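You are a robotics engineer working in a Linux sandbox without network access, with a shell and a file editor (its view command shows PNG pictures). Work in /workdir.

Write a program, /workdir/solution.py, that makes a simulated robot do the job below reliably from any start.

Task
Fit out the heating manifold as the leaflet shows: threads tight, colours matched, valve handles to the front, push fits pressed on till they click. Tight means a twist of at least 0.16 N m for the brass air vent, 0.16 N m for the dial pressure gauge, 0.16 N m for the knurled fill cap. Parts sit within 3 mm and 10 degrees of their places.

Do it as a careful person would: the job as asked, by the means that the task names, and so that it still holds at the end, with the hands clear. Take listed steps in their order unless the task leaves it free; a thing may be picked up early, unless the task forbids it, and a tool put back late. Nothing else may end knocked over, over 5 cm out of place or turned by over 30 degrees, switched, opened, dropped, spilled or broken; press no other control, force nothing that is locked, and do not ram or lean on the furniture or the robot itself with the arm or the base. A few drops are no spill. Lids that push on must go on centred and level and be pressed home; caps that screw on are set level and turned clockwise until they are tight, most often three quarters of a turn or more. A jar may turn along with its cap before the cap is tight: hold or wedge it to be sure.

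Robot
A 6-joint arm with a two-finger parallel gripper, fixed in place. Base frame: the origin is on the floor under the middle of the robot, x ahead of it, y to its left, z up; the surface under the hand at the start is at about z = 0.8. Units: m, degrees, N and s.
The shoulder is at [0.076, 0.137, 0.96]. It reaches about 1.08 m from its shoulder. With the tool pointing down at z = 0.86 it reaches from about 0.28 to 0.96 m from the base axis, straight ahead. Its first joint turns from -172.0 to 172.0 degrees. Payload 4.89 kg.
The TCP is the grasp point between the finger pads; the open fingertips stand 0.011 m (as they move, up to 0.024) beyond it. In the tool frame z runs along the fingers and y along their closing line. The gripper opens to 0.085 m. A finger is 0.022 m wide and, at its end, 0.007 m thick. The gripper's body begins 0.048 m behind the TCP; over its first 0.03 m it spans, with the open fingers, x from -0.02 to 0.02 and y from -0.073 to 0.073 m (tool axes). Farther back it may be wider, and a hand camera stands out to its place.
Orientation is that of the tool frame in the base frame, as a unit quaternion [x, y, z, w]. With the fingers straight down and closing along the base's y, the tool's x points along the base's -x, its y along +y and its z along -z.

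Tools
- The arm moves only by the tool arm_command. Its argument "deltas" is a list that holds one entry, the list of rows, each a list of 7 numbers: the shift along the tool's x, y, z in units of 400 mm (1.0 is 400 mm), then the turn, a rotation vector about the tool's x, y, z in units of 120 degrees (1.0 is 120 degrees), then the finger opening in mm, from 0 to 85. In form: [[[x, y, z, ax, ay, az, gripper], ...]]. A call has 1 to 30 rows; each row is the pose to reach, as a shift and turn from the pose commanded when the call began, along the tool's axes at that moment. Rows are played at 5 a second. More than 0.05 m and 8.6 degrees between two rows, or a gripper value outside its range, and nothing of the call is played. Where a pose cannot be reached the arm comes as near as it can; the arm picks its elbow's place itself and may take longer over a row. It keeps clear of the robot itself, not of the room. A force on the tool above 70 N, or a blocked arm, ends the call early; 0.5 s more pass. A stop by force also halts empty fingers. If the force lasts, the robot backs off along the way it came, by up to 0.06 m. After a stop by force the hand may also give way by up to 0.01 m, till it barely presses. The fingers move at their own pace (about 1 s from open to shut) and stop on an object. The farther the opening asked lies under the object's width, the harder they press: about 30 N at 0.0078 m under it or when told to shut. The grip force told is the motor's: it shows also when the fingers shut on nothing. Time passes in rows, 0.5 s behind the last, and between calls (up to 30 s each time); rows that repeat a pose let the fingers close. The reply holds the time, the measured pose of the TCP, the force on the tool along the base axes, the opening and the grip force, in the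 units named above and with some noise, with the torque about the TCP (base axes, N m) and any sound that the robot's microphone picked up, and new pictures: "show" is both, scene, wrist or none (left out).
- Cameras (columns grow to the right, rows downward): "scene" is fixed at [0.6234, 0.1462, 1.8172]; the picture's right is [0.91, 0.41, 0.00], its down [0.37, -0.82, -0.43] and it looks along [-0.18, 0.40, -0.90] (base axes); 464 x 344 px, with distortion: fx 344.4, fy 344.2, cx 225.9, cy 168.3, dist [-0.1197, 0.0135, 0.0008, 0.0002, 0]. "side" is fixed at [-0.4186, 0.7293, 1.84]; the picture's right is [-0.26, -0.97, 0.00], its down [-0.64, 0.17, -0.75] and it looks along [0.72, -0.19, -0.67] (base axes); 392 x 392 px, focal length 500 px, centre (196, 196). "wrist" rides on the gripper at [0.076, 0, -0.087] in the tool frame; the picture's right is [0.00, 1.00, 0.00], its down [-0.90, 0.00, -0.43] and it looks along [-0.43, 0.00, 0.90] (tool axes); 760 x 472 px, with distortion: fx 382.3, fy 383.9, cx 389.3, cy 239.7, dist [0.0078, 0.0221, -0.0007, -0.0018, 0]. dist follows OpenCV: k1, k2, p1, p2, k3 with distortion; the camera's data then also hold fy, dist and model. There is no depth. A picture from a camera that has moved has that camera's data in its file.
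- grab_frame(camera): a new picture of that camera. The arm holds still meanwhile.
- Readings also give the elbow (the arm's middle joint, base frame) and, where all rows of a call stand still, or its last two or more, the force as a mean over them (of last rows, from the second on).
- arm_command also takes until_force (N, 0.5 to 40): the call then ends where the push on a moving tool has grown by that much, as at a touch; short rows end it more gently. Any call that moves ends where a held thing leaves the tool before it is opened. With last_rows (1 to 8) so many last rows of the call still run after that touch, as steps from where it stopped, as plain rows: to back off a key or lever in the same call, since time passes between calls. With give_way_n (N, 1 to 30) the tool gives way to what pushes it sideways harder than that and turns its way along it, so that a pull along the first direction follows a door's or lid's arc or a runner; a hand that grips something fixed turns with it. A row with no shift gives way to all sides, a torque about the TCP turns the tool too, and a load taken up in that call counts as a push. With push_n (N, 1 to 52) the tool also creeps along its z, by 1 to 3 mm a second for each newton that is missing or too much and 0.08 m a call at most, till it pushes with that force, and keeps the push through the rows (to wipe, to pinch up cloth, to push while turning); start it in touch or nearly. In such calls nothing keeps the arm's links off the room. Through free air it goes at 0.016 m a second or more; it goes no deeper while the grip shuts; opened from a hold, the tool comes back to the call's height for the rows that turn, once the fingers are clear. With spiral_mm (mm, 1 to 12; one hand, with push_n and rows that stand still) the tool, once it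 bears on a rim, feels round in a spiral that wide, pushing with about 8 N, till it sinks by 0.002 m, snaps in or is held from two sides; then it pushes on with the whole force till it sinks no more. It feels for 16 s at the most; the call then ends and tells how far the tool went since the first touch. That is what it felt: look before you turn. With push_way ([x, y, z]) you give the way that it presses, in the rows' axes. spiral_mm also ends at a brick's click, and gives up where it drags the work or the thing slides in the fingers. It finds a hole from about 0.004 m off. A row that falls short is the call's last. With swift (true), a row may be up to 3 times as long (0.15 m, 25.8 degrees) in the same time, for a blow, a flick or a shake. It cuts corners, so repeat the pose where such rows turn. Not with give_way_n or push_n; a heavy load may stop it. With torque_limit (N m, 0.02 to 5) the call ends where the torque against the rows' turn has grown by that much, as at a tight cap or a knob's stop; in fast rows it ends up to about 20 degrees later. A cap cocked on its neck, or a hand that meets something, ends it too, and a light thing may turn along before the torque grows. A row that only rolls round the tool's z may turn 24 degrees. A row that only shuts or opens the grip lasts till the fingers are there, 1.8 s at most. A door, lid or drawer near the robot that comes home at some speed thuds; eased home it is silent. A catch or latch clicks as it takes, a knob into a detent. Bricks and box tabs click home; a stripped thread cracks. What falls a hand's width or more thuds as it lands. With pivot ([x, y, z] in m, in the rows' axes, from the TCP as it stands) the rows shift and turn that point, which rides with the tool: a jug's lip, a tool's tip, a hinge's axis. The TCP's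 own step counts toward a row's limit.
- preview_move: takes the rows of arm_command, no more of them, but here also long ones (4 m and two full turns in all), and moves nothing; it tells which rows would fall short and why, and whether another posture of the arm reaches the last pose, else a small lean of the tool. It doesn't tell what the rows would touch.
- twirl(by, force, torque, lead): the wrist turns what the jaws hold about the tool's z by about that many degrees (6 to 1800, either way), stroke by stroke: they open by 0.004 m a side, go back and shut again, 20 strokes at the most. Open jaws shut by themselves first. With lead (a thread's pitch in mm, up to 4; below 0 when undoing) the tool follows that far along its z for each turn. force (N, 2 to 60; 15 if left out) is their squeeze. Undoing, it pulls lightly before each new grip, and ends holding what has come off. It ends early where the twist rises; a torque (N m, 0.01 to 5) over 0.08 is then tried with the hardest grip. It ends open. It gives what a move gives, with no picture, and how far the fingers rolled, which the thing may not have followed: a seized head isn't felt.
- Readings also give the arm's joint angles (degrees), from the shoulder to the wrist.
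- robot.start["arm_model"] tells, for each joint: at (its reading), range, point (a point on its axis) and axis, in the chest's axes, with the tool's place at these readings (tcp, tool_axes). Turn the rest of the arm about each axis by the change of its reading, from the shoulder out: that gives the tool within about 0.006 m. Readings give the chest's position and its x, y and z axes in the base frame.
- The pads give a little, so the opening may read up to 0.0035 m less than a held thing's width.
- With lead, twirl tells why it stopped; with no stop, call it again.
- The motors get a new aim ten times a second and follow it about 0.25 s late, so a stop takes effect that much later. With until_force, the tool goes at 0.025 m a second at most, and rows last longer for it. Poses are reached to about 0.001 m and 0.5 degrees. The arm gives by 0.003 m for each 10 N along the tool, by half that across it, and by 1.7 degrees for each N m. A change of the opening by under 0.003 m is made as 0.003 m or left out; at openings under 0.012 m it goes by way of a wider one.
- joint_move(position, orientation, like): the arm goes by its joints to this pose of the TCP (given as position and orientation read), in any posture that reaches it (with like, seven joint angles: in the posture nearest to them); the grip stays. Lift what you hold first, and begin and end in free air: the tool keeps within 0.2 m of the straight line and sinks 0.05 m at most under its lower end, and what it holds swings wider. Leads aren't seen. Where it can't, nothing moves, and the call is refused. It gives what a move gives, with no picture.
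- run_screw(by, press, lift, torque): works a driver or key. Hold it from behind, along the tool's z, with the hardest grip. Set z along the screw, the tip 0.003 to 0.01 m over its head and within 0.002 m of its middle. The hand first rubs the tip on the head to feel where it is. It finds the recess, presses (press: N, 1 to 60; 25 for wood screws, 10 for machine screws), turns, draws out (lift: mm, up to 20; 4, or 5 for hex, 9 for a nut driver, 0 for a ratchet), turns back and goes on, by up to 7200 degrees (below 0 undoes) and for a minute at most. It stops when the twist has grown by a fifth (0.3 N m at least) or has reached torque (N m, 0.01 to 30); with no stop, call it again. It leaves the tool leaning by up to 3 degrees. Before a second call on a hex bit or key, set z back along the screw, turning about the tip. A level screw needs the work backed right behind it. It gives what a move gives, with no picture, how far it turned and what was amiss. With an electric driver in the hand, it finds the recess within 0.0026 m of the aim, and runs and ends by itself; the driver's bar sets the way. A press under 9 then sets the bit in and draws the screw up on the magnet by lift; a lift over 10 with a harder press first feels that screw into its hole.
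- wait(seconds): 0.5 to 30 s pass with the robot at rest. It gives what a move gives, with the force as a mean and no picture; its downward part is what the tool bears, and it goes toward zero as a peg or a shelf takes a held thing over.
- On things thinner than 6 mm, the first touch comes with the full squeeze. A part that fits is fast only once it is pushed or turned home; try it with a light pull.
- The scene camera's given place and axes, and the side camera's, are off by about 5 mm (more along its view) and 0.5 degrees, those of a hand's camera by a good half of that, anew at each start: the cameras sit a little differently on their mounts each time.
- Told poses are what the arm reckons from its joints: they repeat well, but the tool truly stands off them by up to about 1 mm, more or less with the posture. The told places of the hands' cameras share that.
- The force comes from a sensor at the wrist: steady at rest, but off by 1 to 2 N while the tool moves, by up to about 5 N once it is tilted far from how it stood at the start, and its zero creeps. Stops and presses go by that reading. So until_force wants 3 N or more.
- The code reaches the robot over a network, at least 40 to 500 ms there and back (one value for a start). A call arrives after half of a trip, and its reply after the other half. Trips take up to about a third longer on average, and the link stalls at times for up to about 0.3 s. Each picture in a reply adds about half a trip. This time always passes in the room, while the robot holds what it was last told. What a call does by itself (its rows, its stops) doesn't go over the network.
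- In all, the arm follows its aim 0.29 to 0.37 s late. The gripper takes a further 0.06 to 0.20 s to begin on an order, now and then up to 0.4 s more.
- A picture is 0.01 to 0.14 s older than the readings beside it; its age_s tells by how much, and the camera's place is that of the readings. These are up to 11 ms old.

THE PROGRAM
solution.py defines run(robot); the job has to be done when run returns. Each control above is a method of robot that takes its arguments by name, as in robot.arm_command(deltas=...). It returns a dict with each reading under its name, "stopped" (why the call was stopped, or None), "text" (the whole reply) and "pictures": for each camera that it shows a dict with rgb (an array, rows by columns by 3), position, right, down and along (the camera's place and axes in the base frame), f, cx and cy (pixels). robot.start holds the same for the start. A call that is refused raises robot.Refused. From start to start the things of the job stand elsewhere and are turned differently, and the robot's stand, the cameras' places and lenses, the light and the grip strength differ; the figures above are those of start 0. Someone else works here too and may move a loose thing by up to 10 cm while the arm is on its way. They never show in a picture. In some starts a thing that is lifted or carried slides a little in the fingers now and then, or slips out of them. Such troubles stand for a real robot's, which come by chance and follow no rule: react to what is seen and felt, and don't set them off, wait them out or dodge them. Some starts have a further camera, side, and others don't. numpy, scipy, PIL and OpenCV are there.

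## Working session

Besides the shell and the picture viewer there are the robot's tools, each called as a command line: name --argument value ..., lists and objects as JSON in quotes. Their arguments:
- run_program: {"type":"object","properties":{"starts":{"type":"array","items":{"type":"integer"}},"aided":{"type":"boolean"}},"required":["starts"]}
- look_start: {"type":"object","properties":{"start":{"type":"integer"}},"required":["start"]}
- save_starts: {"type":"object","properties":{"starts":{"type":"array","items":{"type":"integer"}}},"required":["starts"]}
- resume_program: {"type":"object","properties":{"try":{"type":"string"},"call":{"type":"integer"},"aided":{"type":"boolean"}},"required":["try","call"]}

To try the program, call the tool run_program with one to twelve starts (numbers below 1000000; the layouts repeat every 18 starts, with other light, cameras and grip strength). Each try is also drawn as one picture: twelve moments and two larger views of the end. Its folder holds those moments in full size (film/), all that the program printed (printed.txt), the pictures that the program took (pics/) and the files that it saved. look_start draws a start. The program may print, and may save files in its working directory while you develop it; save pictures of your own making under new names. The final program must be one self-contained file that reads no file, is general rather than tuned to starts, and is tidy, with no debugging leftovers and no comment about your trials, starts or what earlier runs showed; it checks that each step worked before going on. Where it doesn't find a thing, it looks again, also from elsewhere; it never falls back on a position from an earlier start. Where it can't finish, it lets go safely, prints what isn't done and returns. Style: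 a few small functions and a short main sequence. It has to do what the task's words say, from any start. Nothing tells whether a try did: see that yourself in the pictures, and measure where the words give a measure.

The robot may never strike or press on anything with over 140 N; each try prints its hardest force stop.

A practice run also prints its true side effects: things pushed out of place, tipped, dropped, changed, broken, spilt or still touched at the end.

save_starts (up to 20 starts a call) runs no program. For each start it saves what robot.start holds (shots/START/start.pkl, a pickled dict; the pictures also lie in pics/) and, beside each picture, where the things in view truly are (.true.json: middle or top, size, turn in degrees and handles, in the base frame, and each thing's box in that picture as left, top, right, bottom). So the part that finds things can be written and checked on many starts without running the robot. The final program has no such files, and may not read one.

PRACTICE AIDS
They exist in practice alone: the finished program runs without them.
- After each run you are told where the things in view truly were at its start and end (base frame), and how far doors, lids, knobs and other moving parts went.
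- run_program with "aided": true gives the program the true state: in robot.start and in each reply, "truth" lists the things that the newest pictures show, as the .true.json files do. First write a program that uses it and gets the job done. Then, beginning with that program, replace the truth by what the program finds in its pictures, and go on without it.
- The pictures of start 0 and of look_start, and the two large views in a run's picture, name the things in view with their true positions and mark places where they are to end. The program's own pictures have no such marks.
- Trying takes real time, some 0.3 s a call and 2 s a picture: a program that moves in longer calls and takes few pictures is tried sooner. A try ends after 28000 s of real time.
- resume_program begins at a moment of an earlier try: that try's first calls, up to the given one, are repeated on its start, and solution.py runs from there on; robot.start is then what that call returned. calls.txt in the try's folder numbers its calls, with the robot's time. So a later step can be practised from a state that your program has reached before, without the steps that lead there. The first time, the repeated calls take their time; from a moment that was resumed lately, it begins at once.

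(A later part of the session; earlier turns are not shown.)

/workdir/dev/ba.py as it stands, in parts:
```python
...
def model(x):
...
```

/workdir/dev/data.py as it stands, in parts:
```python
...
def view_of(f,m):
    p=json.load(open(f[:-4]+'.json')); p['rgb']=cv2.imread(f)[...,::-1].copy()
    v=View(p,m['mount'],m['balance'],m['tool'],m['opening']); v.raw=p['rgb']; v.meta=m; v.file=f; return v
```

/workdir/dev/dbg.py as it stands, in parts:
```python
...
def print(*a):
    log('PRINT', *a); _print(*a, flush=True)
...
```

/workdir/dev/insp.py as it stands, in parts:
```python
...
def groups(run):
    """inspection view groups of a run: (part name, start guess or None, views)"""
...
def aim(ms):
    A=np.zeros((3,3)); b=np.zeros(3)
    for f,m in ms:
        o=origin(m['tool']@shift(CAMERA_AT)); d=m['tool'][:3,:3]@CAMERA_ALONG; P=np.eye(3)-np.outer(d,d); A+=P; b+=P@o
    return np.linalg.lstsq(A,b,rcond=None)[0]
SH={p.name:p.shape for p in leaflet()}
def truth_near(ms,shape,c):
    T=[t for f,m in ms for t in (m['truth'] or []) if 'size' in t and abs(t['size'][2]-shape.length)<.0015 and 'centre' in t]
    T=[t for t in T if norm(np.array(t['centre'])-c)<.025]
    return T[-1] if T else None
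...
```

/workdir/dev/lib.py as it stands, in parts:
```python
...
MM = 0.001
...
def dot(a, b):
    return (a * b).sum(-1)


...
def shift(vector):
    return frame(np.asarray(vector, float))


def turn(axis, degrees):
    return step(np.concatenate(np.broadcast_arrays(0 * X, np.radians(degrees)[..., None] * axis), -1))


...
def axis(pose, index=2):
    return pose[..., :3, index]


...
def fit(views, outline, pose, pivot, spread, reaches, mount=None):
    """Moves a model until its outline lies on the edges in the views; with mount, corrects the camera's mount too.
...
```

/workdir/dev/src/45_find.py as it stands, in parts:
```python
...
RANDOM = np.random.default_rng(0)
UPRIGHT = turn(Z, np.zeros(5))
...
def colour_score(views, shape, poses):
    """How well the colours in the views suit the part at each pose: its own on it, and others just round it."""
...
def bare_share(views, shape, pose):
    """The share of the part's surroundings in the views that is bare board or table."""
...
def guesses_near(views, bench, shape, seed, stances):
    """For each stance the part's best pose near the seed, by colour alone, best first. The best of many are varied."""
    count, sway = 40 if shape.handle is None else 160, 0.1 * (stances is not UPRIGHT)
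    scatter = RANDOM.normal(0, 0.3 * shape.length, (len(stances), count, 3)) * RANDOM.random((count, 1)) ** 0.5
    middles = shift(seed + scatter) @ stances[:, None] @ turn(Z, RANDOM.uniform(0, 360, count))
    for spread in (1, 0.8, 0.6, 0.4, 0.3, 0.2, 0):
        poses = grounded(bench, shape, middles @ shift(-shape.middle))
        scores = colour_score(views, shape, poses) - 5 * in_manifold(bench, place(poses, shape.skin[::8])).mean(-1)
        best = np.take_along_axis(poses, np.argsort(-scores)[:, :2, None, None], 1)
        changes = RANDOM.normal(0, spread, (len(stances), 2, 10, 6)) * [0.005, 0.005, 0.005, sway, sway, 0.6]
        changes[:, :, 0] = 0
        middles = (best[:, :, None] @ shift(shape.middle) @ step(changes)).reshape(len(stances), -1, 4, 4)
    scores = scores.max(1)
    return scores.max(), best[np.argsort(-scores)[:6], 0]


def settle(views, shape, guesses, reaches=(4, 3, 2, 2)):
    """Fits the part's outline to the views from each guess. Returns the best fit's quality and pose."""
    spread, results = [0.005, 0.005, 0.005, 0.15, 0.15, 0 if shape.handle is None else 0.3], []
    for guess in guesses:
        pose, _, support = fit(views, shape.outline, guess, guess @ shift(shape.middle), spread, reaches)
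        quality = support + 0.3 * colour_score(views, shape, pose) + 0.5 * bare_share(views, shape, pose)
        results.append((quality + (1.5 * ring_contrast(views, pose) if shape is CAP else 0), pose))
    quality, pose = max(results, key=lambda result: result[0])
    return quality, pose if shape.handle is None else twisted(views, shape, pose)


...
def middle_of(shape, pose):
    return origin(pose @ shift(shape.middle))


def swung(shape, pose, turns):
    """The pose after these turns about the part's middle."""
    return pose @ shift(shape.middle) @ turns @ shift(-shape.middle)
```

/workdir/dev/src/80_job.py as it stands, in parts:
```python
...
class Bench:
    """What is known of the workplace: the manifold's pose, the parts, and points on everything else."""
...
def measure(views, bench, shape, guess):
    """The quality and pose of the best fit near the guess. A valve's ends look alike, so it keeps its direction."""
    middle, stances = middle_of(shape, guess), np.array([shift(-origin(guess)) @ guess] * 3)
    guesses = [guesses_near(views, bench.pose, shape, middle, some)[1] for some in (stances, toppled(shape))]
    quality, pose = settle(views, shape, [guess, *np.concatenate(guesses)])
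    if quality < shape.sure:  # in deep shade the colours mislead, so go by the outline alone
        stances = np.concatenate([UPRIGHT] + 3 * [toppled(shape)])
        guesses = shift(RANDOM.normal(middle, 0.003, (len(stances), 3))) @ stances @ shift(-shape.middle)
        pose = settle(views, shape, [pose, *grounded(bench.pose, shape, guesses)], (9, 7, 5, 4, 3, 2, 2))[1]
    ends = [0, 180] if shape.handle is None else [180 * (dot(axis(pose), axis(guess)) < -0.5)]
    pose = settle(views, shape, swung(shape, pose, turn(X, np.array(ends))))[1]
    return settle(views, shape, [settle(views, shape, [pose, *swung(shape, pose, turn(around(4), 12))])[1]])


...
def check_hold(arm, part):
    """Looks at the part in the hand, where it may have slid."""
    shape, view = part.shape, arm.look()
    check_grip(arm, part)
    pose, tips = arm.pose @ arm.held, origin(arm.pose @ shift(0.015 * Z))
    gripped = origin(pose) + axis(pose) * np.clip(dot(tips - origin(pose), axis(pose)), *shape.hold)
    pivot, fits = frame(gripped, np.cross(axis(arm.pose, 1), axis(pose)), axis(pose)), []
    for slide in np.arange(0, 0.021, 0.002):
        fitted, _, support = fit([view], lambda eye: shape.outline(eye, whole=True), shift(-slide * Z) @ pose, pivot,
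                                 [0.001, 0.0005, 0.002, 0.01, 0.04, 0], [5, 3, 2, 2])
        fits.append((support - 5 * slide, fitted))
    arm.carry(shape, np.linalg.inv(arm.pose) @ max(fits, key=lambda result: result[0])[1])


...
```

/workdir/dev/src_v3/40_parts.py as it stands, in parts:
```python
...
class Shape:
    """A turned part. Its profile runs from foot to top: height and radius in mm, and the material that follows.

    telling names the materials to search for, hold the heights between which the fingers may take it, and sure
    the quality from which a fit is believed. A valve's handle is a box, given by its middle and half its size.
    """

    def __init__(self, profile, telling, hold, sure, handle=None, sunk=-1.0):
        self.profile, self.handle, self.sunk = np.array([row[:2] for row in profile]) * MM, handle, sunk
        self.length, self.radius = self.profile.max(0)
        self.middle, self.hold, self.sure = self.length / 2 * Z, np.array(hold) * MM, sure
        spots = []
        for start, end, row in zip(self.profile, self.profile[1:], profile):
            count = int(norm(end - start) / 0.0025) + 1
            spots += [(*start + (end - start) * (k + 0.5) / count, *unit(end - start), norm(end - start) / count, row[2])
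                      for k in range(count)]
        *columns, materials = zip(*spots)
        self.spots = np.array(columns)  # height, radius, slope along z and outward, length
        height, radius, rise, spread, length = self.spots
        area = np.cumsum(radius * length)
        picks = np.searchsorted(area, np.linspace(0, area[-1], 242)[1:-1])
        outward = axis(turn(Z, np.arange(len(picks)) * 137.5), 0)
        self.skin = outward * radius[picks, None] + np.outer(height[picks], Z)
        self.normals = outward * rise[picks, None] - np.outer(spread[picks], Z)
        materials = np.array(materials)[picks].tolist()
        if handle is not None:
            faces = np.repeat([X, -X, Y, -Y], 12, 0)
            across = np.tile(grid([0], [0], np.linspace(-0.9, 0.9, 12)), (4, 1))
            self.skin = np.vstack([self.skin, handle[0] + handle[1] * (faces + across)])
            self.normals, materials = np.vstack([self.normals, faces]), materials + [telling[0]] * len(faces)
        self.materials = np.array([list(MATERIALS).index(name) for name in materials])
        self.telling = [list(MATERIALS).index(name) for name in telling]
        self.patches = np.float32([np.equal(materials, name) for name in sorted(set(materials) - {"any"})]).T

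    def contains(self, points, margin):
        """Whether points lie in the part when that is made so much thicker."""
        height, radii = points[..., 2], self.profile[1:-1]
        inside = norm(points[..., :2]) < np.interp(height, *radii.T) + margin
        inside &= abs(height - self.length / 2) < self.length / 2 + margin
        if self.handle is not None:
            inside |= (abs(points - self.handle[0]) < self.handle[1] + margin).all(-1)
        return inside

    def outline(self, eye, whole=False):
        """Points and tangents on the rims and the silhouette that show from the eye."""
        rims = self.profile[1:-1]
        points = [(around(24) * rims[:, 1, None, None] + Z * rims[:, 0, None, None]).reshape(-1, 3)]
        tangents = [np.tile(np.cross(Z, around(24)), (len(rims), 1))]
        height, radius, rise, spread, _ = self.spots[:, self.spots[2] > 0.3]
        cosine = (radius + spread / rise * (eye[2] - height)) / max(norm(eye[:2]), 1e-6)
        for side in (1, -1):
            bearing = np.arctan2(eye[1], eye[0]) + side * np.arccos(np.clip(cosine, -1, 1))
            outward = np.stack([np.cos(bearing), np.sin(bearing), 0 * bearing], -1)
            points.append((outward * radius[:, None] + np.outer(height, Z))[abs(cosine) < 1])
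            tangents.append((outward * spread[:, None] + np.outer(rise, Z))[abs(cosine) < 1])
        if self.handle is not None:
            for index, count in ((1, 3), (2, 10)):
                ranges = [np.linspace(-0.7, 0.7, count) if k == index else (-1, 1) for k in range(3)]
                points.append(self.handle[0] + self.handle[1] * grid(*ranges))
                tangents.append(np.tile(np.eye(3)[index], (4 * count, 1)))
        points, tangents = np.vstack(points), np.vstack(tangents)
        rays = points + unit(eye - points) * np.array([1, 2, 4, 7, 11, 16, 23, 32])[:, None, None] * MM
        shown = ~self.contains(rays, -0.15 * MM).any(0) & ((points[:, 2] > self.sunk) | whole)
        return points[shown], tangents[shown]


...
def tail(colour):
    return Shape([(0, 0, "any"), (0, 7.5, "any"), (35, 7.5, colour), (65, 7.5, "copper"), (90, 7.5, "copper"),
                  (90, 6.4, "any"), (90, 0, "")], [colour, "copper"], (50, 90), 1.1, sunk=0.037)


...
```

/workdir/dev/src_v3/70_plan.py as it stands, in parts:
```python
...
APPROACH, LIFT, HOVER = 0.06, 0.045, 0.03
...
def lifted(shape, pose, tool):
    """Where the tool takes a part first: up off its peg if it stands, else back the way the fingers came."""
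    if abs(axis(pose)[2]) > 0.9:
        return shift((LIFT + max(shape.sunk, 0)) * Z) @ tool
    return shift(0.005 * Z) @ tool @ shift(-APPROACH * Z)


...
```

```bash
cd /workdir; for s in 72 73 74 83 87 88; do echo == $s; grep -n "FORCED\|PRINT" runs/017_start$s/log.txt | head -9; done; cat dev/data.py | head -70; cat dev/insp.py; cat dev/t34.py
```

```text
== 72
264: 957.2 FORCED DROP yellow tail [215.4   5.5  88.1]
266: 961.3 PRINT yellow tail: the arm was stopped on its way
429:1430.5 PRINT The manifold is fitted out.
== 73
71: 347.9 FORCED DROP pressure gauge [ 68.2 -70.4 114.4]
73: 352.3 PRINT pressure gauge: the arm was stopped on its way
335:1190.6 FORCED DROP cap on the red tail [-83.1  -1.3 250.1]
337:1195.1 PRINT cap on the red tail: the arm was stopped on its way
346:1210.1 PRINT cap on the red tail: it is not where it was seen
395:1442.6 PRINT cap on the blue tail: it is hidden or has moved
430:1567.2 PRINT cap on the blue tail: it sat askew
472:1672.7 PRINT The manifold is fitted out.
== 74
70: 350.2 FORCED DROP pressure gauge [-125.2 -148.4  113.1]
72: 354.6 PRINT pressure gauge: the arm was stopped on its way
345:1237.2 PRINT yellow tail: it sat askew
367:1288.2 FORCED DROP cap on the red tail [-59.4   1.3 249.8]
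369:1292.6 PRINT cap on the red tail: the arm was stopped on its way
444:1588.6 PRINT cap on the yellow tail: it is not where it was seen
450:1705.0 PRINT cap on the yellow tail: it was not found
466:1909.1 PRINT cap on the yellow tail: it is not where it was seen
482:2103.7 PRINT cap on the yellow tail: it is not where it was seen
== 83
291:1097.8 FORCED DROP yellow tail [218.2   7.7  87.1]
293:1102.6 PRINT yellow tail: the arm was stopped on its way
361:1385.8 PRINT cap on the red tail: it sat askew
384:1434.4 PRINT cap on the blue tail: the arm was stopped on its way
439:1697.1 PRINT cap on the yellow tail: the arm was stopped on its way
477:1943.3 PRINT The manifold is fitted out.
== 87
258: 945.5 FORCED DROP blue tail [ 44.1  -1.7 131.6]
259: 950.0 PRINT blue tail: the arm was stopped on its way
411:1269.2 PRINT The manifold is fitted out.
== 88
85: 386.7 PRINT pressure gauge: it does not go into its port
134: 585.6 PRINT fill cap: the fingers did not get hold of it
142: 596.7 PRINT fill cap: it is not where it was seen
401:1296.3 FORCED DROP cap on the blue tail [ 11.3 -98.9 226.1]
403:1300.9 PRINT cap on the blue tail: the arm was stopped on its way
473:1581.3 PRINT The manifold is fitted out.
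from lib import *
import pickle,json,glob,os,time
def load(run,mount=None,balance=0.0):
    d='/workdir/runs/'+run
    meta=pickle.load(open(d+'/meta.pkl','rb'))
    F=sorted(glob.glob(d+'/pics/*_wrist.png'),key=lambda f:int(os.path.basename(f).split('_')[0]))[1:]
    out=[]
    for m,f in zip(meta,F):
        p=json.load(open(f[:-4]+'.json')); assert abs(np.array(p['position'])-m['pos']).max()<1e-3,(f,)
        p['rgb']=cv2.imread(f)[...,::-1].copy()
        v=View(p,m.get('mount',mount) if mount is None else mount,m.get('balance',balance) if mount is None else balance,m['tool'],m['opening']); v.tag=m['tag'].replace('find_manifold','cal'); v.file=f; v.meta=m; v.raw=p['rgb']; out.append(v)
    return out
RUNS=['007_start14']+['008_start%d'%i for i in (3,5,7,9,10,12,13,22)]+['012_start%d'%i for i in (36,38,39,28,34,31,32,42,41,53)]
def things(run): return pickle.load(open(f'/workdir/runs/{run}/things.pkl','rb'))
def calibrated(run):
    bench,mount=pickle.load(open(f'/workdir/runs/{run}/cal.pkl','rb'))
    V=load(run,mount); b=board_tone([v for v in V if v.tag=='cal'],bench)
    for v in V: v.tones-=b
    return V,bench
def yaw(T): return np.degrees(np.arctan2(T[1,0],T[0,0]))
np.set_printoptions(precision=3,suppress=True,linewidth=200)
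def overlay(v,pts,centre=None,half=(110,110),sc=2,gain=1.0,col=(0,255,0)):
    im=cv2.resize(np.uint8(np.clip(v.raw[...,::-1]*gain,0,255)),None,fx=sc,fy=sc,interpolation=cv2.INTER_CUBIC)
    for q in v.project(pts): cv2.circle(im,tuple(int(x) for x in ((q+0.5)*sc-0.5)*16),9,col,-1,16,4)
    c=(v.project(centre)+0.5)*sc
    return cv2.getRectSubPix(im,(int(2*half[0]*sc),int(2*half[1]*sc)),(round(c[0])-0.5,round(c[1])-0.5))[::-1,::-1].copy()
def tile(ims,cols,name='a'):
    ims=list(ims)
    while len(ims)%cols: ims.append(np.zeros_like(ims[0]))
    cv2.imwrite(f'/workdir/v/{name}.png',np.vstack([np.hstack(ims[i:i+cols]) for i in range(0,len(ims),cols)]))
class Plot:
    """two orthographic panels (x-y and y-z or x-z) in the manifold's frame"""
    def __init__(s,c,half,px=600,pairs=((0,1),(1,2))):
        s.c,s.k,s.px,s.pairs=np.array(c),px/2/half,px,pairs; s.ims=[np.full((px,px,3),255,np.uint8) for _ in pairs]
        for im,(a,b) in zip(s.ims,pairs):
            for g in np.arange(-1,1,0.05):
                u=int(px/2+(g-s.c[a])*s.k); v=int(px/2-(g-s.c[b])*s.k)
                cv2.line(im,(u,0),(u,px),(225,225,225)); cv2.line(im,(0,v),(px,v),(225,225,225))
                cv2.putText(im,'%d'%round(g*1e3),(u,px-4),0,.35,(0,0,0)); cv2.putText(im,'%d'%round(g*1e3),(2,v),0,.35,(0,0,0))
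    def add(s,P,col=None,R=None,panels=None):
        for k,(im,(a,b)) in enumerate(zip(s.ims,s.pairs)):
            if panels is not None and k not in panels: continue
            C=cv2.applyColorMap(np.uint8(np.clip((P[:,2:]+.02)/.25,0,1)*255),cv2.COLORMAP_JET)[:,0].tolist() if len(P) else []
            for i in np.argsort(P[:,2]):
                p=P[i]; c=col or C[i]
                cv2.circle(im,(int(s.px/2+(p[a]-s.c[a])*s.k),int(s.px/2-(p[b]-s.c[b])*s.k)),1 if R is None else int(R[i]*s.k),c,-1 if R is None else 1)
    def save(s,name='a'): tile(s.ims,len(s.ims),name)
def view_of(f,m):
    p=json.load(open(f[:-4]+'.json')); p['rgb']=cv2.imread(f)[...,::-1].copy()
    v=View(p,m['mount'],m['balance'],m['tool'],m['opening']); v.raw=p['rgb']; v.meta=m; v.file=f; return v
from data import *
import re
def groups(run):
    """inspection view groups of a run: (part name, start guess or None, views)"""
    d='/workdir/runs/'+run; meta=pickle.load(open(d+'/meta.pkl','rb'))
    F=sorted(glob.glob(d+'/pics/*_wrist.png'),key=lambda f:int(os.path.basename(f).split('_')[0]))[1:]
    out=[]; prev=None
    for f,m in zip(F,meta):
        if m['tag']=='inspect':
            if prev is None or prev['tag']!='inspect' or prev['part']!=m['part']: out.append((m['part'],[]))
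            out[-1][1].append((f,m))
        prev=m
    return out
def aim(ms):
    A=np.zeros((3,3)); b=np.zeros(3)
    for f,m in ms:
        o=origin(m['tool']@shift(CAMERA_AT)); d=m['tool'][:3,:3]@CAMERA_ALONG; P=np.eye(3)-np.outer(d,d); A+=P; b+=P@o
    return np.linalg.lstsq(A,b,rcond=None)[0]
SH={p.name:p.shape for p in leaflet()}
def truth_near(ms,shape,c):
    T=[t for f,m in ms for t in (m['truth'] or []) if 'size' in t and abs(t['size'][2]-shape.length)<.0015 and 'centre' in t]
    T=[t for t in T if norm(np.array(t['centre'])-c)<.025]
    return T[-1] if T else None
def parts_of(views,shape,pose):
    sup=[fit([v],shape.outline,pose,pose,np.zeros(6),[2])[2] for v in views]
    return np.array(sup),colour_score(views,shape,pose),bare_share(views,shape,pose),ring_contrast(views,pose) if shape is CAP else 0
from insp import *
import sys
np.set_printoptions(precision=2)
def sup(V,shape,p): return fit(V,shape.outline,p,p,np.zeros(6),[2])[2]
for run in sys.argv[1:]:
    for name,ms in groups(run):
        shape=SH[name]
        if len(ms)<2 or not(name=='cap on the yellow tail' and run.endswith(('84','12')) or name=='air vent'): continue
        c=aim(ms); V=[view_of(f,m) for f,m in ms]; B=Bench(ms[0][1]['bench']); t=truth_near(ms,shape,c)
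        p=shift(c)@turn(X,60)@shift(-shape.middle); out=[]; t0=time.process_time()
        for n in (2,5):
            q,p=measure(V[:n],B,shape,p); s=sup(V[:n],shape,p); out.append('%.2f/%.2f => %.2f'%(q/shape.sure,s,q*max(1,s/.26)/shape.sure))
        print(run[4:],name[:14],len(V),bool(t),' | '.join(out),(middle_of(shape,p)-t['centre'])*1e3 if t else '',axis(p)@B.pose[:3,:3],'%.0fs'%(time.process_time()-t0))
```

```bash
cd /workdir; sed -n "340,400p" runs/017_start83/log.txt | grep -v settle | cut -c1-200; echo ...;  sed -n "425,450p" runs/017_start83/log.txt | grep -v settle| cut -c1-200
```

```text
1298.7 #441 pick cap on the red tail cpu 142
1311.0     #445 {'until_force': 4} tcp [ 253.5 -274.4   14.4] roll -5 force=[0.2, 0.2, -0.2] gripper=0.0346
1314.9       width 24.3 grip 29
1314.9 #447 set_in cap on the red tail cpu 143
1319.1 #448 check_hold cap on the red tail cpu 143
1320.2       change [-0.   0.2 -2.1  0.2 -0.  -0. ] width 24.3
1320.2       before mid [-85.5   2.1 230. ] axis [0.0, 0.01, 1.0] | off truth [-0.   0.6  2.3] tilt 0/0 yaw 157.0
1320.2       after  mid [-85.6   2.2 227.9] axis [0.0, 0.0, 1.0] | off truth [-0.1  0.8  0.2] tilt 0/0 yaw 157.0
1324.3     #451 {'until_force': 5} foot [-87.2   0.3 185.1] roll -4 stopped=row 8: F force=[0.1, 0.6, -0.3] gripper=0.0243
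1326.4     #452 {'push_n': 8} foot [-87.2   0.3 179.7] roll -4 force=[0.1, 0.7, -0.9] gripper=0.0243
1344.7     #453 {'push_n': 8, 'spiral_mm': 4} foot [-86.4  -0.1 167.5] roll -4 force=[-0.9, 2.1, 7.0] gripper=0.0243 the too=[0.0005, -0.0004, -0.0001]
1344.7 #453 let_go cap on the red tail cpu 143
1348.4 #455 press_home cap on the red tail cpu 143
1355.8     #458 {'until_force': 28} tcp [-87.6   1.  216.4] roll -4 stopped=row 17: F heard=snap force=[-0.2, 0.4, 2.1] gripper=0.0
1357.3 #459 verify red valve cpu 143
1367.5       VERIFY red valve 1.09 [-0.8 -0.   0.3 -0.2  0.3 -6.1]  off truth [-0.1 -0.3  1. ] tilt 0/0 yaw -51.0
1367.5 #464 set_straight red valve cpu 143
1377.9     #467 {'until_force': 4} tcp [-88.3  -9.1 103.3] roll 2 force=[1.0, -0.8, -2.6] gripper=0.0353
1385.8 PRINT cap on the red tail: it sat askew
1385.8 #471 free_hand cap on the red tail cpu 144
1387.8 #472 verify red valve cpu 144
1397.1       VERIFY red valve 1.17 [-0.4  0.1  0.5 -0.1  1.  -0.8]  off truth [ 0.5 -0.8  1.2] tilt 1/1 yaw -46.0
1397.1 #477 verify cap on the red tail cpu 144
1406.1       VERIFY cap on the red tail 1.64 [ 0.5  0.5  0.9  0.5  1.1 -0. ]  off truth [ 0.7 -0.2  1.6] tilt 1/1 yaw 162.0
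1406.1 #481 inspect cap on the blue tail cpu 145
1414.9       mid [  -0.5 -128.8    8.2] axis [-0.0, -0.0, 1.0] | off truth [ 0.1 -0.   2.5] tilt 0/0 yaw 82.0
1414.9 #485 plan cap on the blue tail cpu 145
1414.9       lean 0 tip at [0.  0.  5.1] to_port True tool axis at goal [-0.0, -0.0, -1.0]
1414.9 #485 pick cap on the blue tail cpu 146
1428.7     #489 {'until_force': 4} tcp [  -0.9 -128.2   24.1] roll 78 force=[-0.3, -0.3, -0.3] gripper=0.0334
1432.5       width 24.7 grip 31
1432.5 #491 set_in cap on the blue tail cpu 146
1434.4     #492 {} foot [  -0.1 -123.3  220.9] roll 78 stopped=row 5: the held thing left the tool heard=thud force=[0.1, -0.1, -0.7] gripper=0.0148
1434.4 PRINT cap on the blue tail: the arm was stopped on its way
1434.4 #492 free_hand cap on the blue tail cpu 146
1436.3 #493 let_go cap on the blue tail cpu 146
1439.8 #495 survey  cpu 146
1560.3       search cap on the red tail [(2.0, [197, -97]), (1.98, [-59, -104]), (1.07, [178, 152]), (1.0, [469, 37])]
1560.3       cap on the blue tail mid [197.5 -97.6   6.9] axis [-0.01, -0.02, 1.0] | off truth [ 0.2 -0.5  1.2] tilt 1/0 yaw -135.0
1560.3       cap on the yellow tail mid [ -59.8 -104.9    5.5] axis [0.91, -0.42, -0.03] | off truth [ 0.9 -0.7  0.7] tilt 92/90 yaw 19.0
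1560.3 #576 inspect cap on the blue tail cpu 168
1594.6       mid [197.4 -97.1   7.9] axis [-0.0, -0.0, 1.0] | off truth [ 0.1 -0.   2.2] tilt 0/0 yaw -135.0
1594.6 #581 plan cap on the blue tail cpu 169
1594.6       lean 0 tip at [0.  0.  5.1] to_port True tool axis at goal [-0.0, -0.0, -1.0]
1594.6 #581 pick cap on the blue tail cpu 170
...
1680.4       mid [ -60.  -105.3    6.2] axis [0.9, -0.43, -0.03] | off truth [ 0.8 -0.3  1.5] tilt 91/90 yaw 19.0
1680.4 #617 plan cap on the yellow tail cpu 173
1680.4       lean 75 tip at [ 4.  -0.  19.9] to_port True tool axis at goal [0.0, 0.97, -0.26]
1680.4 #617 pick cap on the yellow tail cpu 174
1690.8     #621 {'until_force': 4} tcp [ -45.9 -109.    24.6] roll 100 force=[0.2, -0.6, -1.0] gripper=0.0334
1695.4       width 24.7 grip 30
1695.4 #623 set_in cap on the yellow tail cpu 174
1697.1     #624 {} foot [-49.7 -83.6 199.8] roll 99 stopped=row 4: the held thing left the tool force=[-0.3, -0.8, -0.9] gripper=0.0144
1697.1 PRINT cap on the yellow tail: the arm was stopped on its way
1697.1 #624 free_hand cap on the yellow tail cpu 174
1699.1 #625 let_go cap on the yellow tail cpu 174
1702.3 #627 survey  cpu 174
1821.3       search cap on the red tail [(2.03, [-62, -98]), (1.07, [80, 144]), (1.04, [178, 150])]
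1821.3       cap on the yellow tail mid [-62.  -98.7   5. ] axis [-0.95, 0.3, -0.01] | off truth [ 0.1 -0.9  0.3] tilt 91/90 yaw 27.0
1821.3 #708 inspect cap on the yellow tail cpu 197
```

```bash
cd /workdir; sed -n "55,150p" runs/017_start88/log.txt | grep -v "search" | cut -c1-200
```

```text
 330.6       settle 2 2 1.34
 330.6       VERIFY air vent 1.34 [-0.1  0.9 -0.6  1.4 -0.1  0. ]  off truth [-1.2 -1.  -1.2] tilt 1/0 yaw -163.0
 330.6 #109 inspect pressure gauge cpu 64
 338.0       settle 2 10 1.34
 338.0       settle 2 2 1.37
 338.0       settle 2 5 1.36
 338.0       settle 2 1 1.34
 338.0       mid [ -99.4 -124.8   18.6] axis [-0.0, -0.0, 1.0] | off truth [-1.1 -0.7  1. ] tilt 0/0 yaw -45.0
 338.0 #113 plan pressure gauge cpu 65
 338.0       lean 0 tip at [ 0.  0. 22.] to_port True tool axis at goal [-0.0, -0.0, -1.0]
 338.0 #113 pick pressure gauge cpu 67
 347.7       settle 1 1 1.28
 347.7       settle 3 1 1.33
 351.8     #117 {'until_force': 4} tcp [ -99.3 -125.    43.1] roll 76 force=[0.0, 0.2, 0.5] gripper=0.0524
 355.2       width 43.7 grip 32
 355.2 #119 set_in pressure gauge cpu 67
 358.6 #120 check_hold pressure gauge cpu 68
 359.5       change [ 0.1  0.2  1.1 -0.   0.1 -0. ] width 43.7
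 359.5       before mid [ 86.9  -0.8 115.5] axis [-0.01, -0.0, 1.0] | off truth [-0.  -1.2  0.8] tilt 0/0 yaw 25.0
 359.5       after  mid [ 86.9  -1.1 116.5] axis [-0.01, -0.0, 1.0] | off truth [ 0.  -1.4  1.9] tilt 0/0 yaw 25.0
 362.7     #123 {'until_force': 5} foot [87.9 -0.3 63.6] roll -11 stopped=row 6: F force=[0.8, -0.9, 0.6] gripper=0.0437
 364.6     #124 {'push_n': 8} foot [88.  -0.  63.6] roll -10 force=[0.2, -4.2, 6.5] gripper=0.0437
 371.2     #125 {'push_n': 8, 'spiral_mm': 4} foot [88.8 -0.6 60.7] roll -11 stopped=row 2: it sank and bears again, or is held from two sides force=[0.9, -1.9, 1.7] gripper=0.0437 the too=[-0.0001, -
 372.7 #126 check_hold pressure gauge cpu 68
 373.6       change [ 0.   0.1  0.3  0.2 -0.2  0. ] width 43.7
 373.6       before mid [ 86.7  -0.1 114.8] axis [-0.0, -0.01, 1.0] | off truth [-0.2 -1.8  2.2] tilt 0/0 yaw 25.0
 373.6       after  mid [ 86.8  -0.1 115.2] axis [-0.0, -0.0, 1.0] | off truth [-0.1 -1.8  2.5] tilt 0/0 yaw 25.0
 376.6     #129 {'until_force': 5} foot [87.6 -0.2 64.6] roll -10 stopped=row 5: F force=[0.6, -0.8, 0.2] gripper=0.0437
 378.6     #130 {'push_n': 8} foot [87.5 -0.2 64.5] roll -10 force=[1.6, -2.7, 8.1] gripper=0.0437
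 385.2     #131 {'push_n': 8, 'spiral_mm': 4} foot [88.5 -0.8 60.9] roll -11 stopped=row 2: it sank and bears again, or is held from two sides force=[1.0, -0.4, 0.4] gripper=0.0437 the too=[0.0, -0.00
 386.7 PRINT pressure gauge: it does not go into its port
 386.7 #132 free_hand pressure gauge cpu 68
 388.4 #133 lay_down pressure gauge cpu 68
 391.9 #134 check_hold pressure gauge cpu 68
 392.9       change [ 0.8  0.5 -0.7  1.  -0.5 -0. ] width 43.7
 392.9       before mid [ 259.1 -135.4   44.4] axis [0.0, 0.0, 1.0] | off truth [-1.8 -1.5  1.7] tilt 0/1 yaw -45.0
 392.9       after  mid [ 258.6 -135.2   43.7] axis [0.02, 0.01, 1.0] | off truth [-2.3 -1.2  1. ] tilt 1/1 yaw -45.0
 396.8     #136 {'until_force': 4} foot [ 259.4 -135.1   -4.8] roll 41 stopped=row 16: F force=[0.2, 0.5, 0.7] gripper=0.0437
 396.8 #136 let_go pressure gauge cpu 68
 399.8 #138 inspect pressure gauge cpu 68
 408.7       settle 2 10 1.43
 408.7       settle 2 2 1.43
 408.7       settle 2 5 1.41
 408.7       settle 2 1 1.42
 408.7       mid [ 259.9 -134.7   16.3] axis [-0.0, -0.0, 1.0] | off truth [-1.7 -0.   0.6] tilt 0/0 yaw -45.0
 408.7 #143 plan pressure gauge cpu 69
 408.7       lean 0 tip at [ 0.  0. 22.] to_port True tool axis at goal [-0.0, -0.0, -1.0]
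 408.7 #143 pick pressure gauge cpu 71
 416.8       settle 1 1 1.45
 416.8       settle 3 1 1.42
 420.6     #147 {'until_force': 4} tcp [ 260.  -134.4   39.7] roll -6 force=[0.5, -0.1, 0.1] gripper=0.0524
 424.1       width 43.7 grip 32
 424.1 #149 set_in pressure gauge cpu 71
 426.6 #150 check_hold pressure gauge cpu 71
 427.5       change [ 0.1 -0.3  0.7  0.  -0.  -0. ] width 43.7
 427.5       before mid [ 87.5   0.6 115.8] axis [0.0, -0.0, 1.0] | off truth [-0.1 -0.4  1.1] tilt 0/0 yaw -22.0
 427.5       after  mid [ 87.4   0.4 116.5] axis [0.0, -0.0, 1.0] | off truth [-0.2 -0.7  1.8] tilt 0/0 yaw -22.0
 430.8     #153 {'until_force': 5} foot [88.4 -0.2 60.3] roll -11 stopped=row 7: F force=[0.0, 0.1, 0.5] gripper=0.0437
 432.8     #154 {'push_n': 8} foot [88.3 -0.3 60.3] roll -11 force=[1.4, -2.1, 8.1] gripper=0.0437
 432.8 #154 let_go pressure gauge cpu 71
 436.1 #156 screw_tight pressure gauge cpu 71
 441.2     #158 {'until_force': 4} tcp [ 87.1  -0.1 109.3] roll -71 force=[0.2, 0.6, 0.5] gripper=0.0524
 488.2     #159 {'twirl': 1} tcp [ 88.7   0.  107.5] roll 109 force=[-0.5, 0.3, 0.4] gripper=0.0641 fingers=720.0 strokes=5
 552.4     #160 {'twirl': 1} tcp [ 88.2  -0.1 105.7] roll 44 stopped=the twist at the wrist rose to the torque asked for force=[-0.2, 0.3, 0.2] gripper=0.0641 fingers=668.0 strokes=6
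 553.9 #161 verify pressure gauge cpu 71
 564.0       settle 2 2 1.12
 564.0       VERIFY pressure gauge 1.12 [ 0.2 -0.   0.6  0.2 -0.5 -0. ]  off truth [-1.5 -0.8  0.5] tilt 1/0 yaw -16.0
 564.0 #166 inspect fill cap cpu 72
 571.4       settle 2 10 1.63
 571.4       settle 2 2 1.60
 571.4       settle 2 5 1.60
 571.4       settle 2 1 1.62
 571.4       mid [  51.9 -134.9    3.8] axis [-0.0, -0.0, 1.0] | off truth [-1.9 -0.5  2.3] tilt 0/0 yaw -130.0
 571.4 #170 plan fill cap cpu 72
 571.4       lean 0 tip at [0.  0.  4.5] to_port True tool axis at goal [-0.0, -0.0, -1.0]
 571.4 #170 pick fill cap cpu 73
 577.5       settle 1 1 1.85
 577.5       settle 3 1 1.64
 581.3     #174 {'until_force': 4} tcp [  51.9 -134.7   24.2] roll -4 force=[0.1, 0.3, 0.3] gripper=0.0361
 585.6 PRINT fill cap: the fingers did not get hold of it
 585.6 #177 free_hand fill cap cpu 73
 587.4 #178 inspect fill cap cpu 73
 596.7       settle 2 10 0.11
 596.7       settle 2 99 0.11
 596.7       settle 2 2 0.11
 596.7       settle 2 5 0.11
 596.7       settle 2 1 0.11
 596.7 PRINT fill cap: it is not where it was seen
 596.7 #183 free_hand fill cap cpu 75
 600.6 #184 survey  cpu 75
```

```bash
cd /workdir/dev; cp -r src src_v4; python3 - <<'E'
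import re
def sub(f,a,b,n=1):
    s=open('src/'+f).read(); assert s.count(a)>=1,(f,a); open('src/'+f,'w').write(s.replace(a,b) if n==0 else s.replace(a,b,n))
P='40_parts.py'
sub(P,'''    telling names the materials to search for, hold the heights between which the fingers may take it, and sure
    the quality from which a fit is believed. A valve's handle is a box, given by its middle and half its size.
    """

    def __init__(self, profile, telling, hold, sure, handle=None, sunk=-1.0):
        self.profile, self.handle, self.sunk = np.array([row[:2] for row in profile]) * MM, handle, sunk
''','''    telling names the materials to search for, hold the heights between which the fingers may take it, and sure
    the quality from which a fit is believed. A valve's handle is a box, given by its middle and half its size.
    sunk is how deep the part stands in a hole, out of sight; whole is the same shape with nothing hidden.
    """

    def __init__(self, profile, telling, hold, sure, handle=None, sunk=0.0):
        self.whole = Shape(profile, telling, hold, sure, handle) if sunk else self
        self.profile, self.handle, self.sunk = np.array([row[:2] for row in profile]) * MM, handle, sunk
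''')
sub(P,'''        materials = np.array(materials)[picks].tolist()
''','''        materials = np.where(height < sunk, "any", materials)[picks].tolist()
''')
sub(P,'''    def contains(self, points, margin):''','''    def seen_at(self, pose):
        return self if axis(pose)[2] > 0.9 else self.whole

    def contains(self, points, margin):''')
sub(P,'def outline(self, eye, whole=False):','def outline(self, eye):')
sub(P,'& ((points[:, 2] > self.sunk) | whole)','& (points[:, 2] >= self.sunk)')
sub(P,'''    return Shape([(0, 0, "any"), (0, 7.5, "any"), (35, 7.5, colour), (65, 7.5, "copper"), (90, 7.5, "copper"),
                  (90, 6.4, "any"), (90, 0, "")], [colour, "copper"], (50, 90), 1.1, sunk=0.037)''','''    return Shape([(0, 0, "any"), (0, 7.5, "copper"), (35, 7.5, colour), (65, 7.5, "copper"), (90, 7.5, "copper"),
                  (90, 6.4, "any"), (90, 0, "")], [colour, "copper"], (50, 90), 1.1, sunk=0.036)''')
F='45_find.py'
sub(F,'''    count, sway = 40 if shape.handle is None else 160, 0.1 * (stances is not UPRIGHT)
''','''    shape, count, sway = shape.seen_at(stances[0]), 40 if shape.handle is None else 160, 0.1 * (stances is not UPRIGHT)
''')
sub(F,'''        pose, _, support = fit(views, shape.outline, guess, guess @ shift(shape.middle), spread, reaches)
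        quality = support + 0.3 * colour_score(views, shape, pose) + 0.5 * bare_share(views, shape, pose)
''','''        model = shape.seen_at(guess)
        pose, _, support = fit(views, model.outline, guess, guess @ shift(shape.middle), spread, reaches)
        quality = support + 0.3 * colour_score(views, model, pose) + 0.5 * bare_share(views, model, pose)
''')
sub('70_plan.py','(LIFT + max(shape.sunk, 0))','(LIFT + shape.sunk)')
J='80_job.py'
sub(J,'fit([view], lambda eye: shape.outline(eye, whole=True), shift','fit([view], shape.whole.outline, shift')
sub(J,'''    ends = [0, 180] if shape.handle is None else [180 * (dot(axis(pose), axis(guess)) < -0.5)]
    pose = settle(views, shape, swung(shape, pose, turn(X, np.array(ends))))[1]
''','''    ends = turn(X, np.array([0, 180] if shape.handle is None else [180 * (dot(axis(pose), axis(guess)) < -0.5)]))
    if shape.sunk:  # a tail's band is off its middle
        ends = np.concatenate([ends, ends @ shift(-0.01 * Z)])
    pose = settle(views, shape, swung(shape, pose, ends))[1]
''')
E
./build.sh "dev/dbg.py"
cat > t35.py <<'E'
from insp import *
import sys
np.set_printoptions(precision=2)
for run in sys.argv[1:]:
    for name,ms in groups(run):
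        shape=SH[name]
        if len(ms)<2 or not name.endswith('tail') or name.startswith('cap'): continue
        c=aim(ms); V=[view_of(f,m) for f,m in ms]; B=Bench(ms[0][1]['bench']); t=truth_near(ms,shape,c)
        if t is None or (t['tilt']<5 and len(ms)<3): continue
        for trial in range(2):
            p=shift(c)@turn(Z,RANDOM.uniform(0,360))@turn(X,90)@shift(-shape.middle); out=[]; t0=time.process_time()
            for n in (2,5):
                q,p=measure(V[:n],B,shape,p); out.append('%.2f %s'%(q,(middle_of(shape,p)-t['centre'])*1e3))
            alt=settle(V,shape,swung(shape,p,turn(X,np.array([180]))@shift(-0.01*Z)))[0]
            print(run[4:],name,len(V),'tilt',t['tilt'],' | '.join(out),axis(p)@B.pose[:3,:3],'flipped q %.2f'%alt,'%.0fs'%(time.process_time()-t0))
E
OMP_NUM_THREADS=1 python3 -u t35.py 017_start72 017_start78 017_start83 017_start87 017_start89
```

```text
start72 yellow tail 5 tilt 59 1.61 [0.4  1.95 0.08] | 1.43 [0.53 0.79 1.76] [0.86 0.   0.52] flipped q 1.35 2s
start72 yellow tail 5 tilt 59 1.55 [0.23 1.88 0.49] | 1.44 [0.57 0.85 1.7 ] [0.86 0.   0.51] flipped q 1.32 1s
start72 yellow tail 5 tilt 90 1.54 [-1.06  1.74  2.74] | 1.42 [-0.56  2.1  -0.14] [-1.   -0.03  0.  ] flipped q 1.23 2s
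start72 yellow tail 5 tilt 90 1.56 [-1.02  1.79  2.54] | 1.45 [-0.84  2.29 -0.11] [-1.   -0.03  0.01] flipped q 1.22 1s
start78 blue tail 5 tilt 180 0.53 [ 39.88  -0.46 -87.31] | 0.04 [  34.73   28.82 -100.6 ] [ 0.24 -0.09  0.97] flipped q 0.01 9s
start78 blue tail 5 tilt 180 0.58 [  7.07  36.32 -96.46] | 0.24 [  64.89   69.56 -102.97] [ 0.03 -0.14  0.99] flipped q 0.21 9s
start89 blue tail 5 tilt 94 1.59 [ 0.95 -0.38  0.53] | 1.37 [ 0.98 -0.35  0.24] [ 0.   -1.   -0.08] flipped q 1.18 1s
start89 blue tail 5 tilt 94 1.55 [ 0.99 -0.37  0.55] | 1.34 [ 0.91 -0.34  0.18] [ 0.   -1.   -0.08] flipped q 1.18 1s
start89 blue tail 2 tilt 147 0.25 [ -15.69  -14.65 -115.07] | 0.43 [ -18.94  -12.9  -143.  ] [-1.    0.   -0.09] flipped q 0.38 5s
start89 blue tail 2 tilt 147 0.19 [ -17.41   -8.9  -117.04] | 0.43 [ -18.94  -12.91 -142.75] [-1.    0.   -0.08] flipped q 0.38 5s
```

```bash
cd /workdir; ls runs/017_start72 | head -20; for s in 72 73 74; do echo == $s; grep "VERIFY\|askew" runs/017_start$s/log.txt | grep -v "vent\|gauge\|fill" | cut -c1-150; done
```

```text
calls.txt
film
film.png
log.txt
meta.pkl
pics
printed.txt
solution.py
survey381.pkl
survey75.pkl
== 72
 692.5       VERIFY red valve 1.23 [ 0.7 -0.5  0.8 -0.5  0.4  2.2]  off truth [-1.3  0.3  0.9] tilt 1/0 yaw -43.0
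 745.6       VERIFY blue valve 1.30 [ 0.9 -0.   1.4 -0.1  1.2  0.2]  off truth [-1.1  0.3  1.4] tilt 1/0 yaw -45.0
 798.9       VERIFY yellow valve 1.17 [1.1 0.1 1.6 0.9 0.3 1.2]  off truth [-0.7  0.1  1.6] tilt 1/0 yaw -44.0
 855.6       VERIFY red valve 1.17 [ 0.1  0.1  1.3  0.5  1.8 -0.2]  off truth [-1.2  1.2  1.1] tilt 2/0 yaw -43.0
 864.1       VERIFY red tail 1.30 [ 1.6 -0.2  1.7  0.  -2.5  0. ]  off truth [-1.4  0.1  1.8] tilt 3/0 yaw -64.0
 923.6       VERIFY blue valve 1.16 [0.9 0.2 1.  0.7 0.7 0.1]  off truth [-0.9  0.3  0.9] tilt 1/0 yaw -45.0
 930.9       VERIFY blue tail 1.20 [ 1.3 -0.1  0.7 -0.1 -2.4 -0. ]  off truth [-1.4  0.7  0.7] tilt 2/0 yaw -20.0
1223.5       VERIFY yellow valve 1.03 [ 1.   0.3  1.2  0.1 -0.7 -2.4]  off truth [-1.1  0.5  1.3] tilt 1/1 yaw -46.0
1230.3       VERIFY yellow tail 1.22 [-1.1 -0.2 -1.9 -0.7 -0.8  0. ]  off truth [-1.2  1.7 -1.9] tilt 1/1 yaw -30.0
1282.0       VERIFY red valve 1.10 [ 0.3 -0.3  1.1  0.   0.5  2.1]  off truth [-1.4  1.3  1.1] tilt 0/1 yaw -43.0
1290.4       VERIFY cap on the red tail 1.58 [-0.3 -0.3  1.7  0.1 -0.5 -0. ]  off truth [-0.8 -0.2  1.6] tilt 0/1 yaw 117.0
1359.0       VERIFY blue valve 1.07 [ 0.1 -0.1  1.4  1.3 -1.5 -3.9]  off truth [-1.1  0.   1.5] tilt 2/2 yaw -48.0
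1367.3       VERIFY cap on the blue tail 0.87 [-1.5 -0.2 -0.3 -2.3  4.2 -0. ]  off truth [ 0.  -1.  -0.4] tilt 5/2 yaw -29.0
1420.9       VERIFY yellow valve 1.05 [ 0.6 -0.1  1.1  0.4 -0.3 -2. ]  off truth [-1.8  0.1  1. ] tilt 1/0 yaw -46.0
1429.1       VERIFY cap on the yellow tail 1.41 [ 0.3 -0.6  2.3 -0.1  0.3 -0. ]  off truth [-1.2 -0.1  2.1] tilt 0/0 yaw -138.0
== 73
 846.5       VERIFY red valve 1.16 [-0.7  0.2  0.6  0.3  0.3 -0.7]  off truth [1.1 0.6 1.9] tilt 0/0 yaw -46.0
 905.4       VERIFY blue valve 1.30 [-0.3  0.2  0.8  0.   1.  -0.1]  off truth [1.  0.5 2. ] tilt 1/0 yaw -45.0
 961.3       VERIFY yellow valve 1.18 [ 0.1  0.5  0.7  0.  -0.1 -2.3]  off truth [1.  0.4 2. ] tilt 0/0 yaw -46.0
1018.5       VERIFY red valve 1.16 [-0.5  0.4  0.4  0.2  0.6 -1.3]  off truth [0.9 0.7 1.6] tilt 1/0 yaw -46.0
1026.2       VERIFY red tail 1.48 [ 0.7  0.2  1.2  0.3 -2.3 -0. ]  off truth [ 0.4 -0.6  2.6] tilt 2/0 yaw -47.0
1084.6       VERIFY blue valve 1.18 [-0.5  0.3  0.6  0.4  1.4 -1. ]  off truth [1.  0.8 1.8] tilt 1/0 yaw -45.0
1093.1       VERIFY blue tail 1.39 [-0.1  0.6  1.3  1.5  0.4 -0. ]  off truth [0.4 0.2 2.7] tilt 2/0 yaw -13.0
1152.4       VERIFY yellow valve 1.09 [ 0.2  0.4  0.6  0.4  0.6 -1. ]  off truth [1.4 0.4 1.9] tilt 1/0 yaw -46.0
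1159.5       VERIFY yellow tail 1.31 [-1.1  0.3  1.   0.5  0.7 -0. ]  off truth [0.5 1.1 2.3] tilt 1/0 yaw -46.0
1397.0       VERIFY red valve 1.20 [-0.4  0.3  0.7 -0.1  0.5 -1.4]  off truth [0.9 0.5 1.9] tilt 1/0 yaw -46.0
1406.1       VERIFY cap on the red tail 1.60 [-0.1  0.6  1.   0.8 -0.1  0. ]  off truth [0.7 0.1 2.2] tilt 1/0 yaw 13.0
1549.8       VERIFY blue valve 1.18 [-0.1  0.6  0.5  0.2  0.1 -7.2]  off truth [ 1.6 -0.   1.8] tilt 0/0 yaw -52.0
1567.2 PRINT cap on the blue tail: it sat askew
1579.6       VERIFY blue valve 1.23 [-0.4  0.5  0.6 -0.8 -0.1  0.5]  off truth [0.6 0.2 1.7] tilt 1/1 yaw -46.0
1588.0       VERIFY cap on the blue tail 1.42 [-1.1  1.5  0.8 -0.4  0.3 -0. ]  off truth [0.9 0.5 1.9] tilt 0/1 yaw -53.0
1662.4       VERIFY yellow valve 1.03 [ 0.   0.4  0.6  0.6  0.3 -1.3]  off truth [ 0.7 -0.1  1.7] tilt 1/0 yaw -46.0
1671.1       VERIFY cap on the yellow tail 1.22 [ 0.2  0.2  1.2 -0.4 -0.2  0. ]  off truth [ 0.5 -0.   2.3] tilt 0/0 yaw -120.0
== 74
 904.4       VERIFY red valve 1.33 [-0.8  0.1 -0.  -0.1  0.4  0.8]  off truth [0.5 0.4 0.6] tilt 0/0 yaw -45.0
 961.4       VERIFY blue valve 1.38 [-0.5  0.4  0.2  0.   0.7  1. ]  off truth [0.  0.9 0.9] tilt 1/0 yaw -44.0
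1016.4       VERIFY yellow valve 1.16 [-0.5  0.3  0.4  0.4  0.8 -1.2]  off truth [-0.3  0.7  1.1] tilt 1/0 yaw -45.0
1072.5       VERIFY red valve 1.18 [-0.5  0.6 -0.3  0.3 -0.1  1.2]  off truth [0.7 0.2 0.4] tilt 0/0 yaw -45.0
1080.9       VERIFY red tail 1.49 [-0.3  0.6  0.6  0.3 -0.8 -0. ]  off truth [ 0.  -0.2  1.4] tilt 1/0 yaw -30.0
1137.7       VERIFY blue valve 1.23 [-0.6  0.4 -0.3  0.3  0.5  0.2]  off truth [0.1 0.9 0.5] tilt 1/0 yaw -44.0
1146.6       VERIFY blue tail 1.43 [-0.4  0.5  0.2  0.3 -0.5 -0. ]  off truth [0.6 0.3 1.1] tilt 1/0 yaw -37.0
1220.7       VERIFY yellow valve 1.18 [-0.5  0.5 -0.4  0.7  0.7 -5.8]  off truth [0.1 0.1 0.5] tilt 1/0 yaw -50.0
1237.2 PRINT yellow tail: it sat askew
1249.4       VERIFY yellow valve 1.09 [-0.4  0.3 -0.4  0.5  0.7 -1.1]  off truth [-0.1  0.5  0.6] tilt 1/0 yaw -45.0
1256.7       VERIFY yellow tail 1.33 [-1.5  0.2 -0.5  0.4  0.8 -0. ]  off truth [0.3 1.3 0.6] tilt 1/0 yaw -24.0
1479.7       VERIFY red valve 1.14 [-0.1  0.  -0.8 -0.4 -0.   1.3]  off truth [ 0.4 -0.2  0.3] tilt 0/0 yaw -45.0
1488.6       VERIFY cap on the red tail 1.79 [-0.8  0.7 -0.   0.2  0.2  0. ]  off truth [-0.4  0.1  1. ] tilt 0/0 yaw -139.0
1551.0       VERIFY blue valve 1.27 [-0.9  0.3 -0.3 -0.3  0.4  1.8]  off truth [-0.5  0.9  0.6] tilt 1/0 yaw -44.0
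1560.0       VERIFY cap on the blue tail 1.81 [-0.6  0.4  0.2 -0.4  0.3  0. ]  off truth [0.4 0.6 1.1] tilt 0/0 yaw -32.0
```

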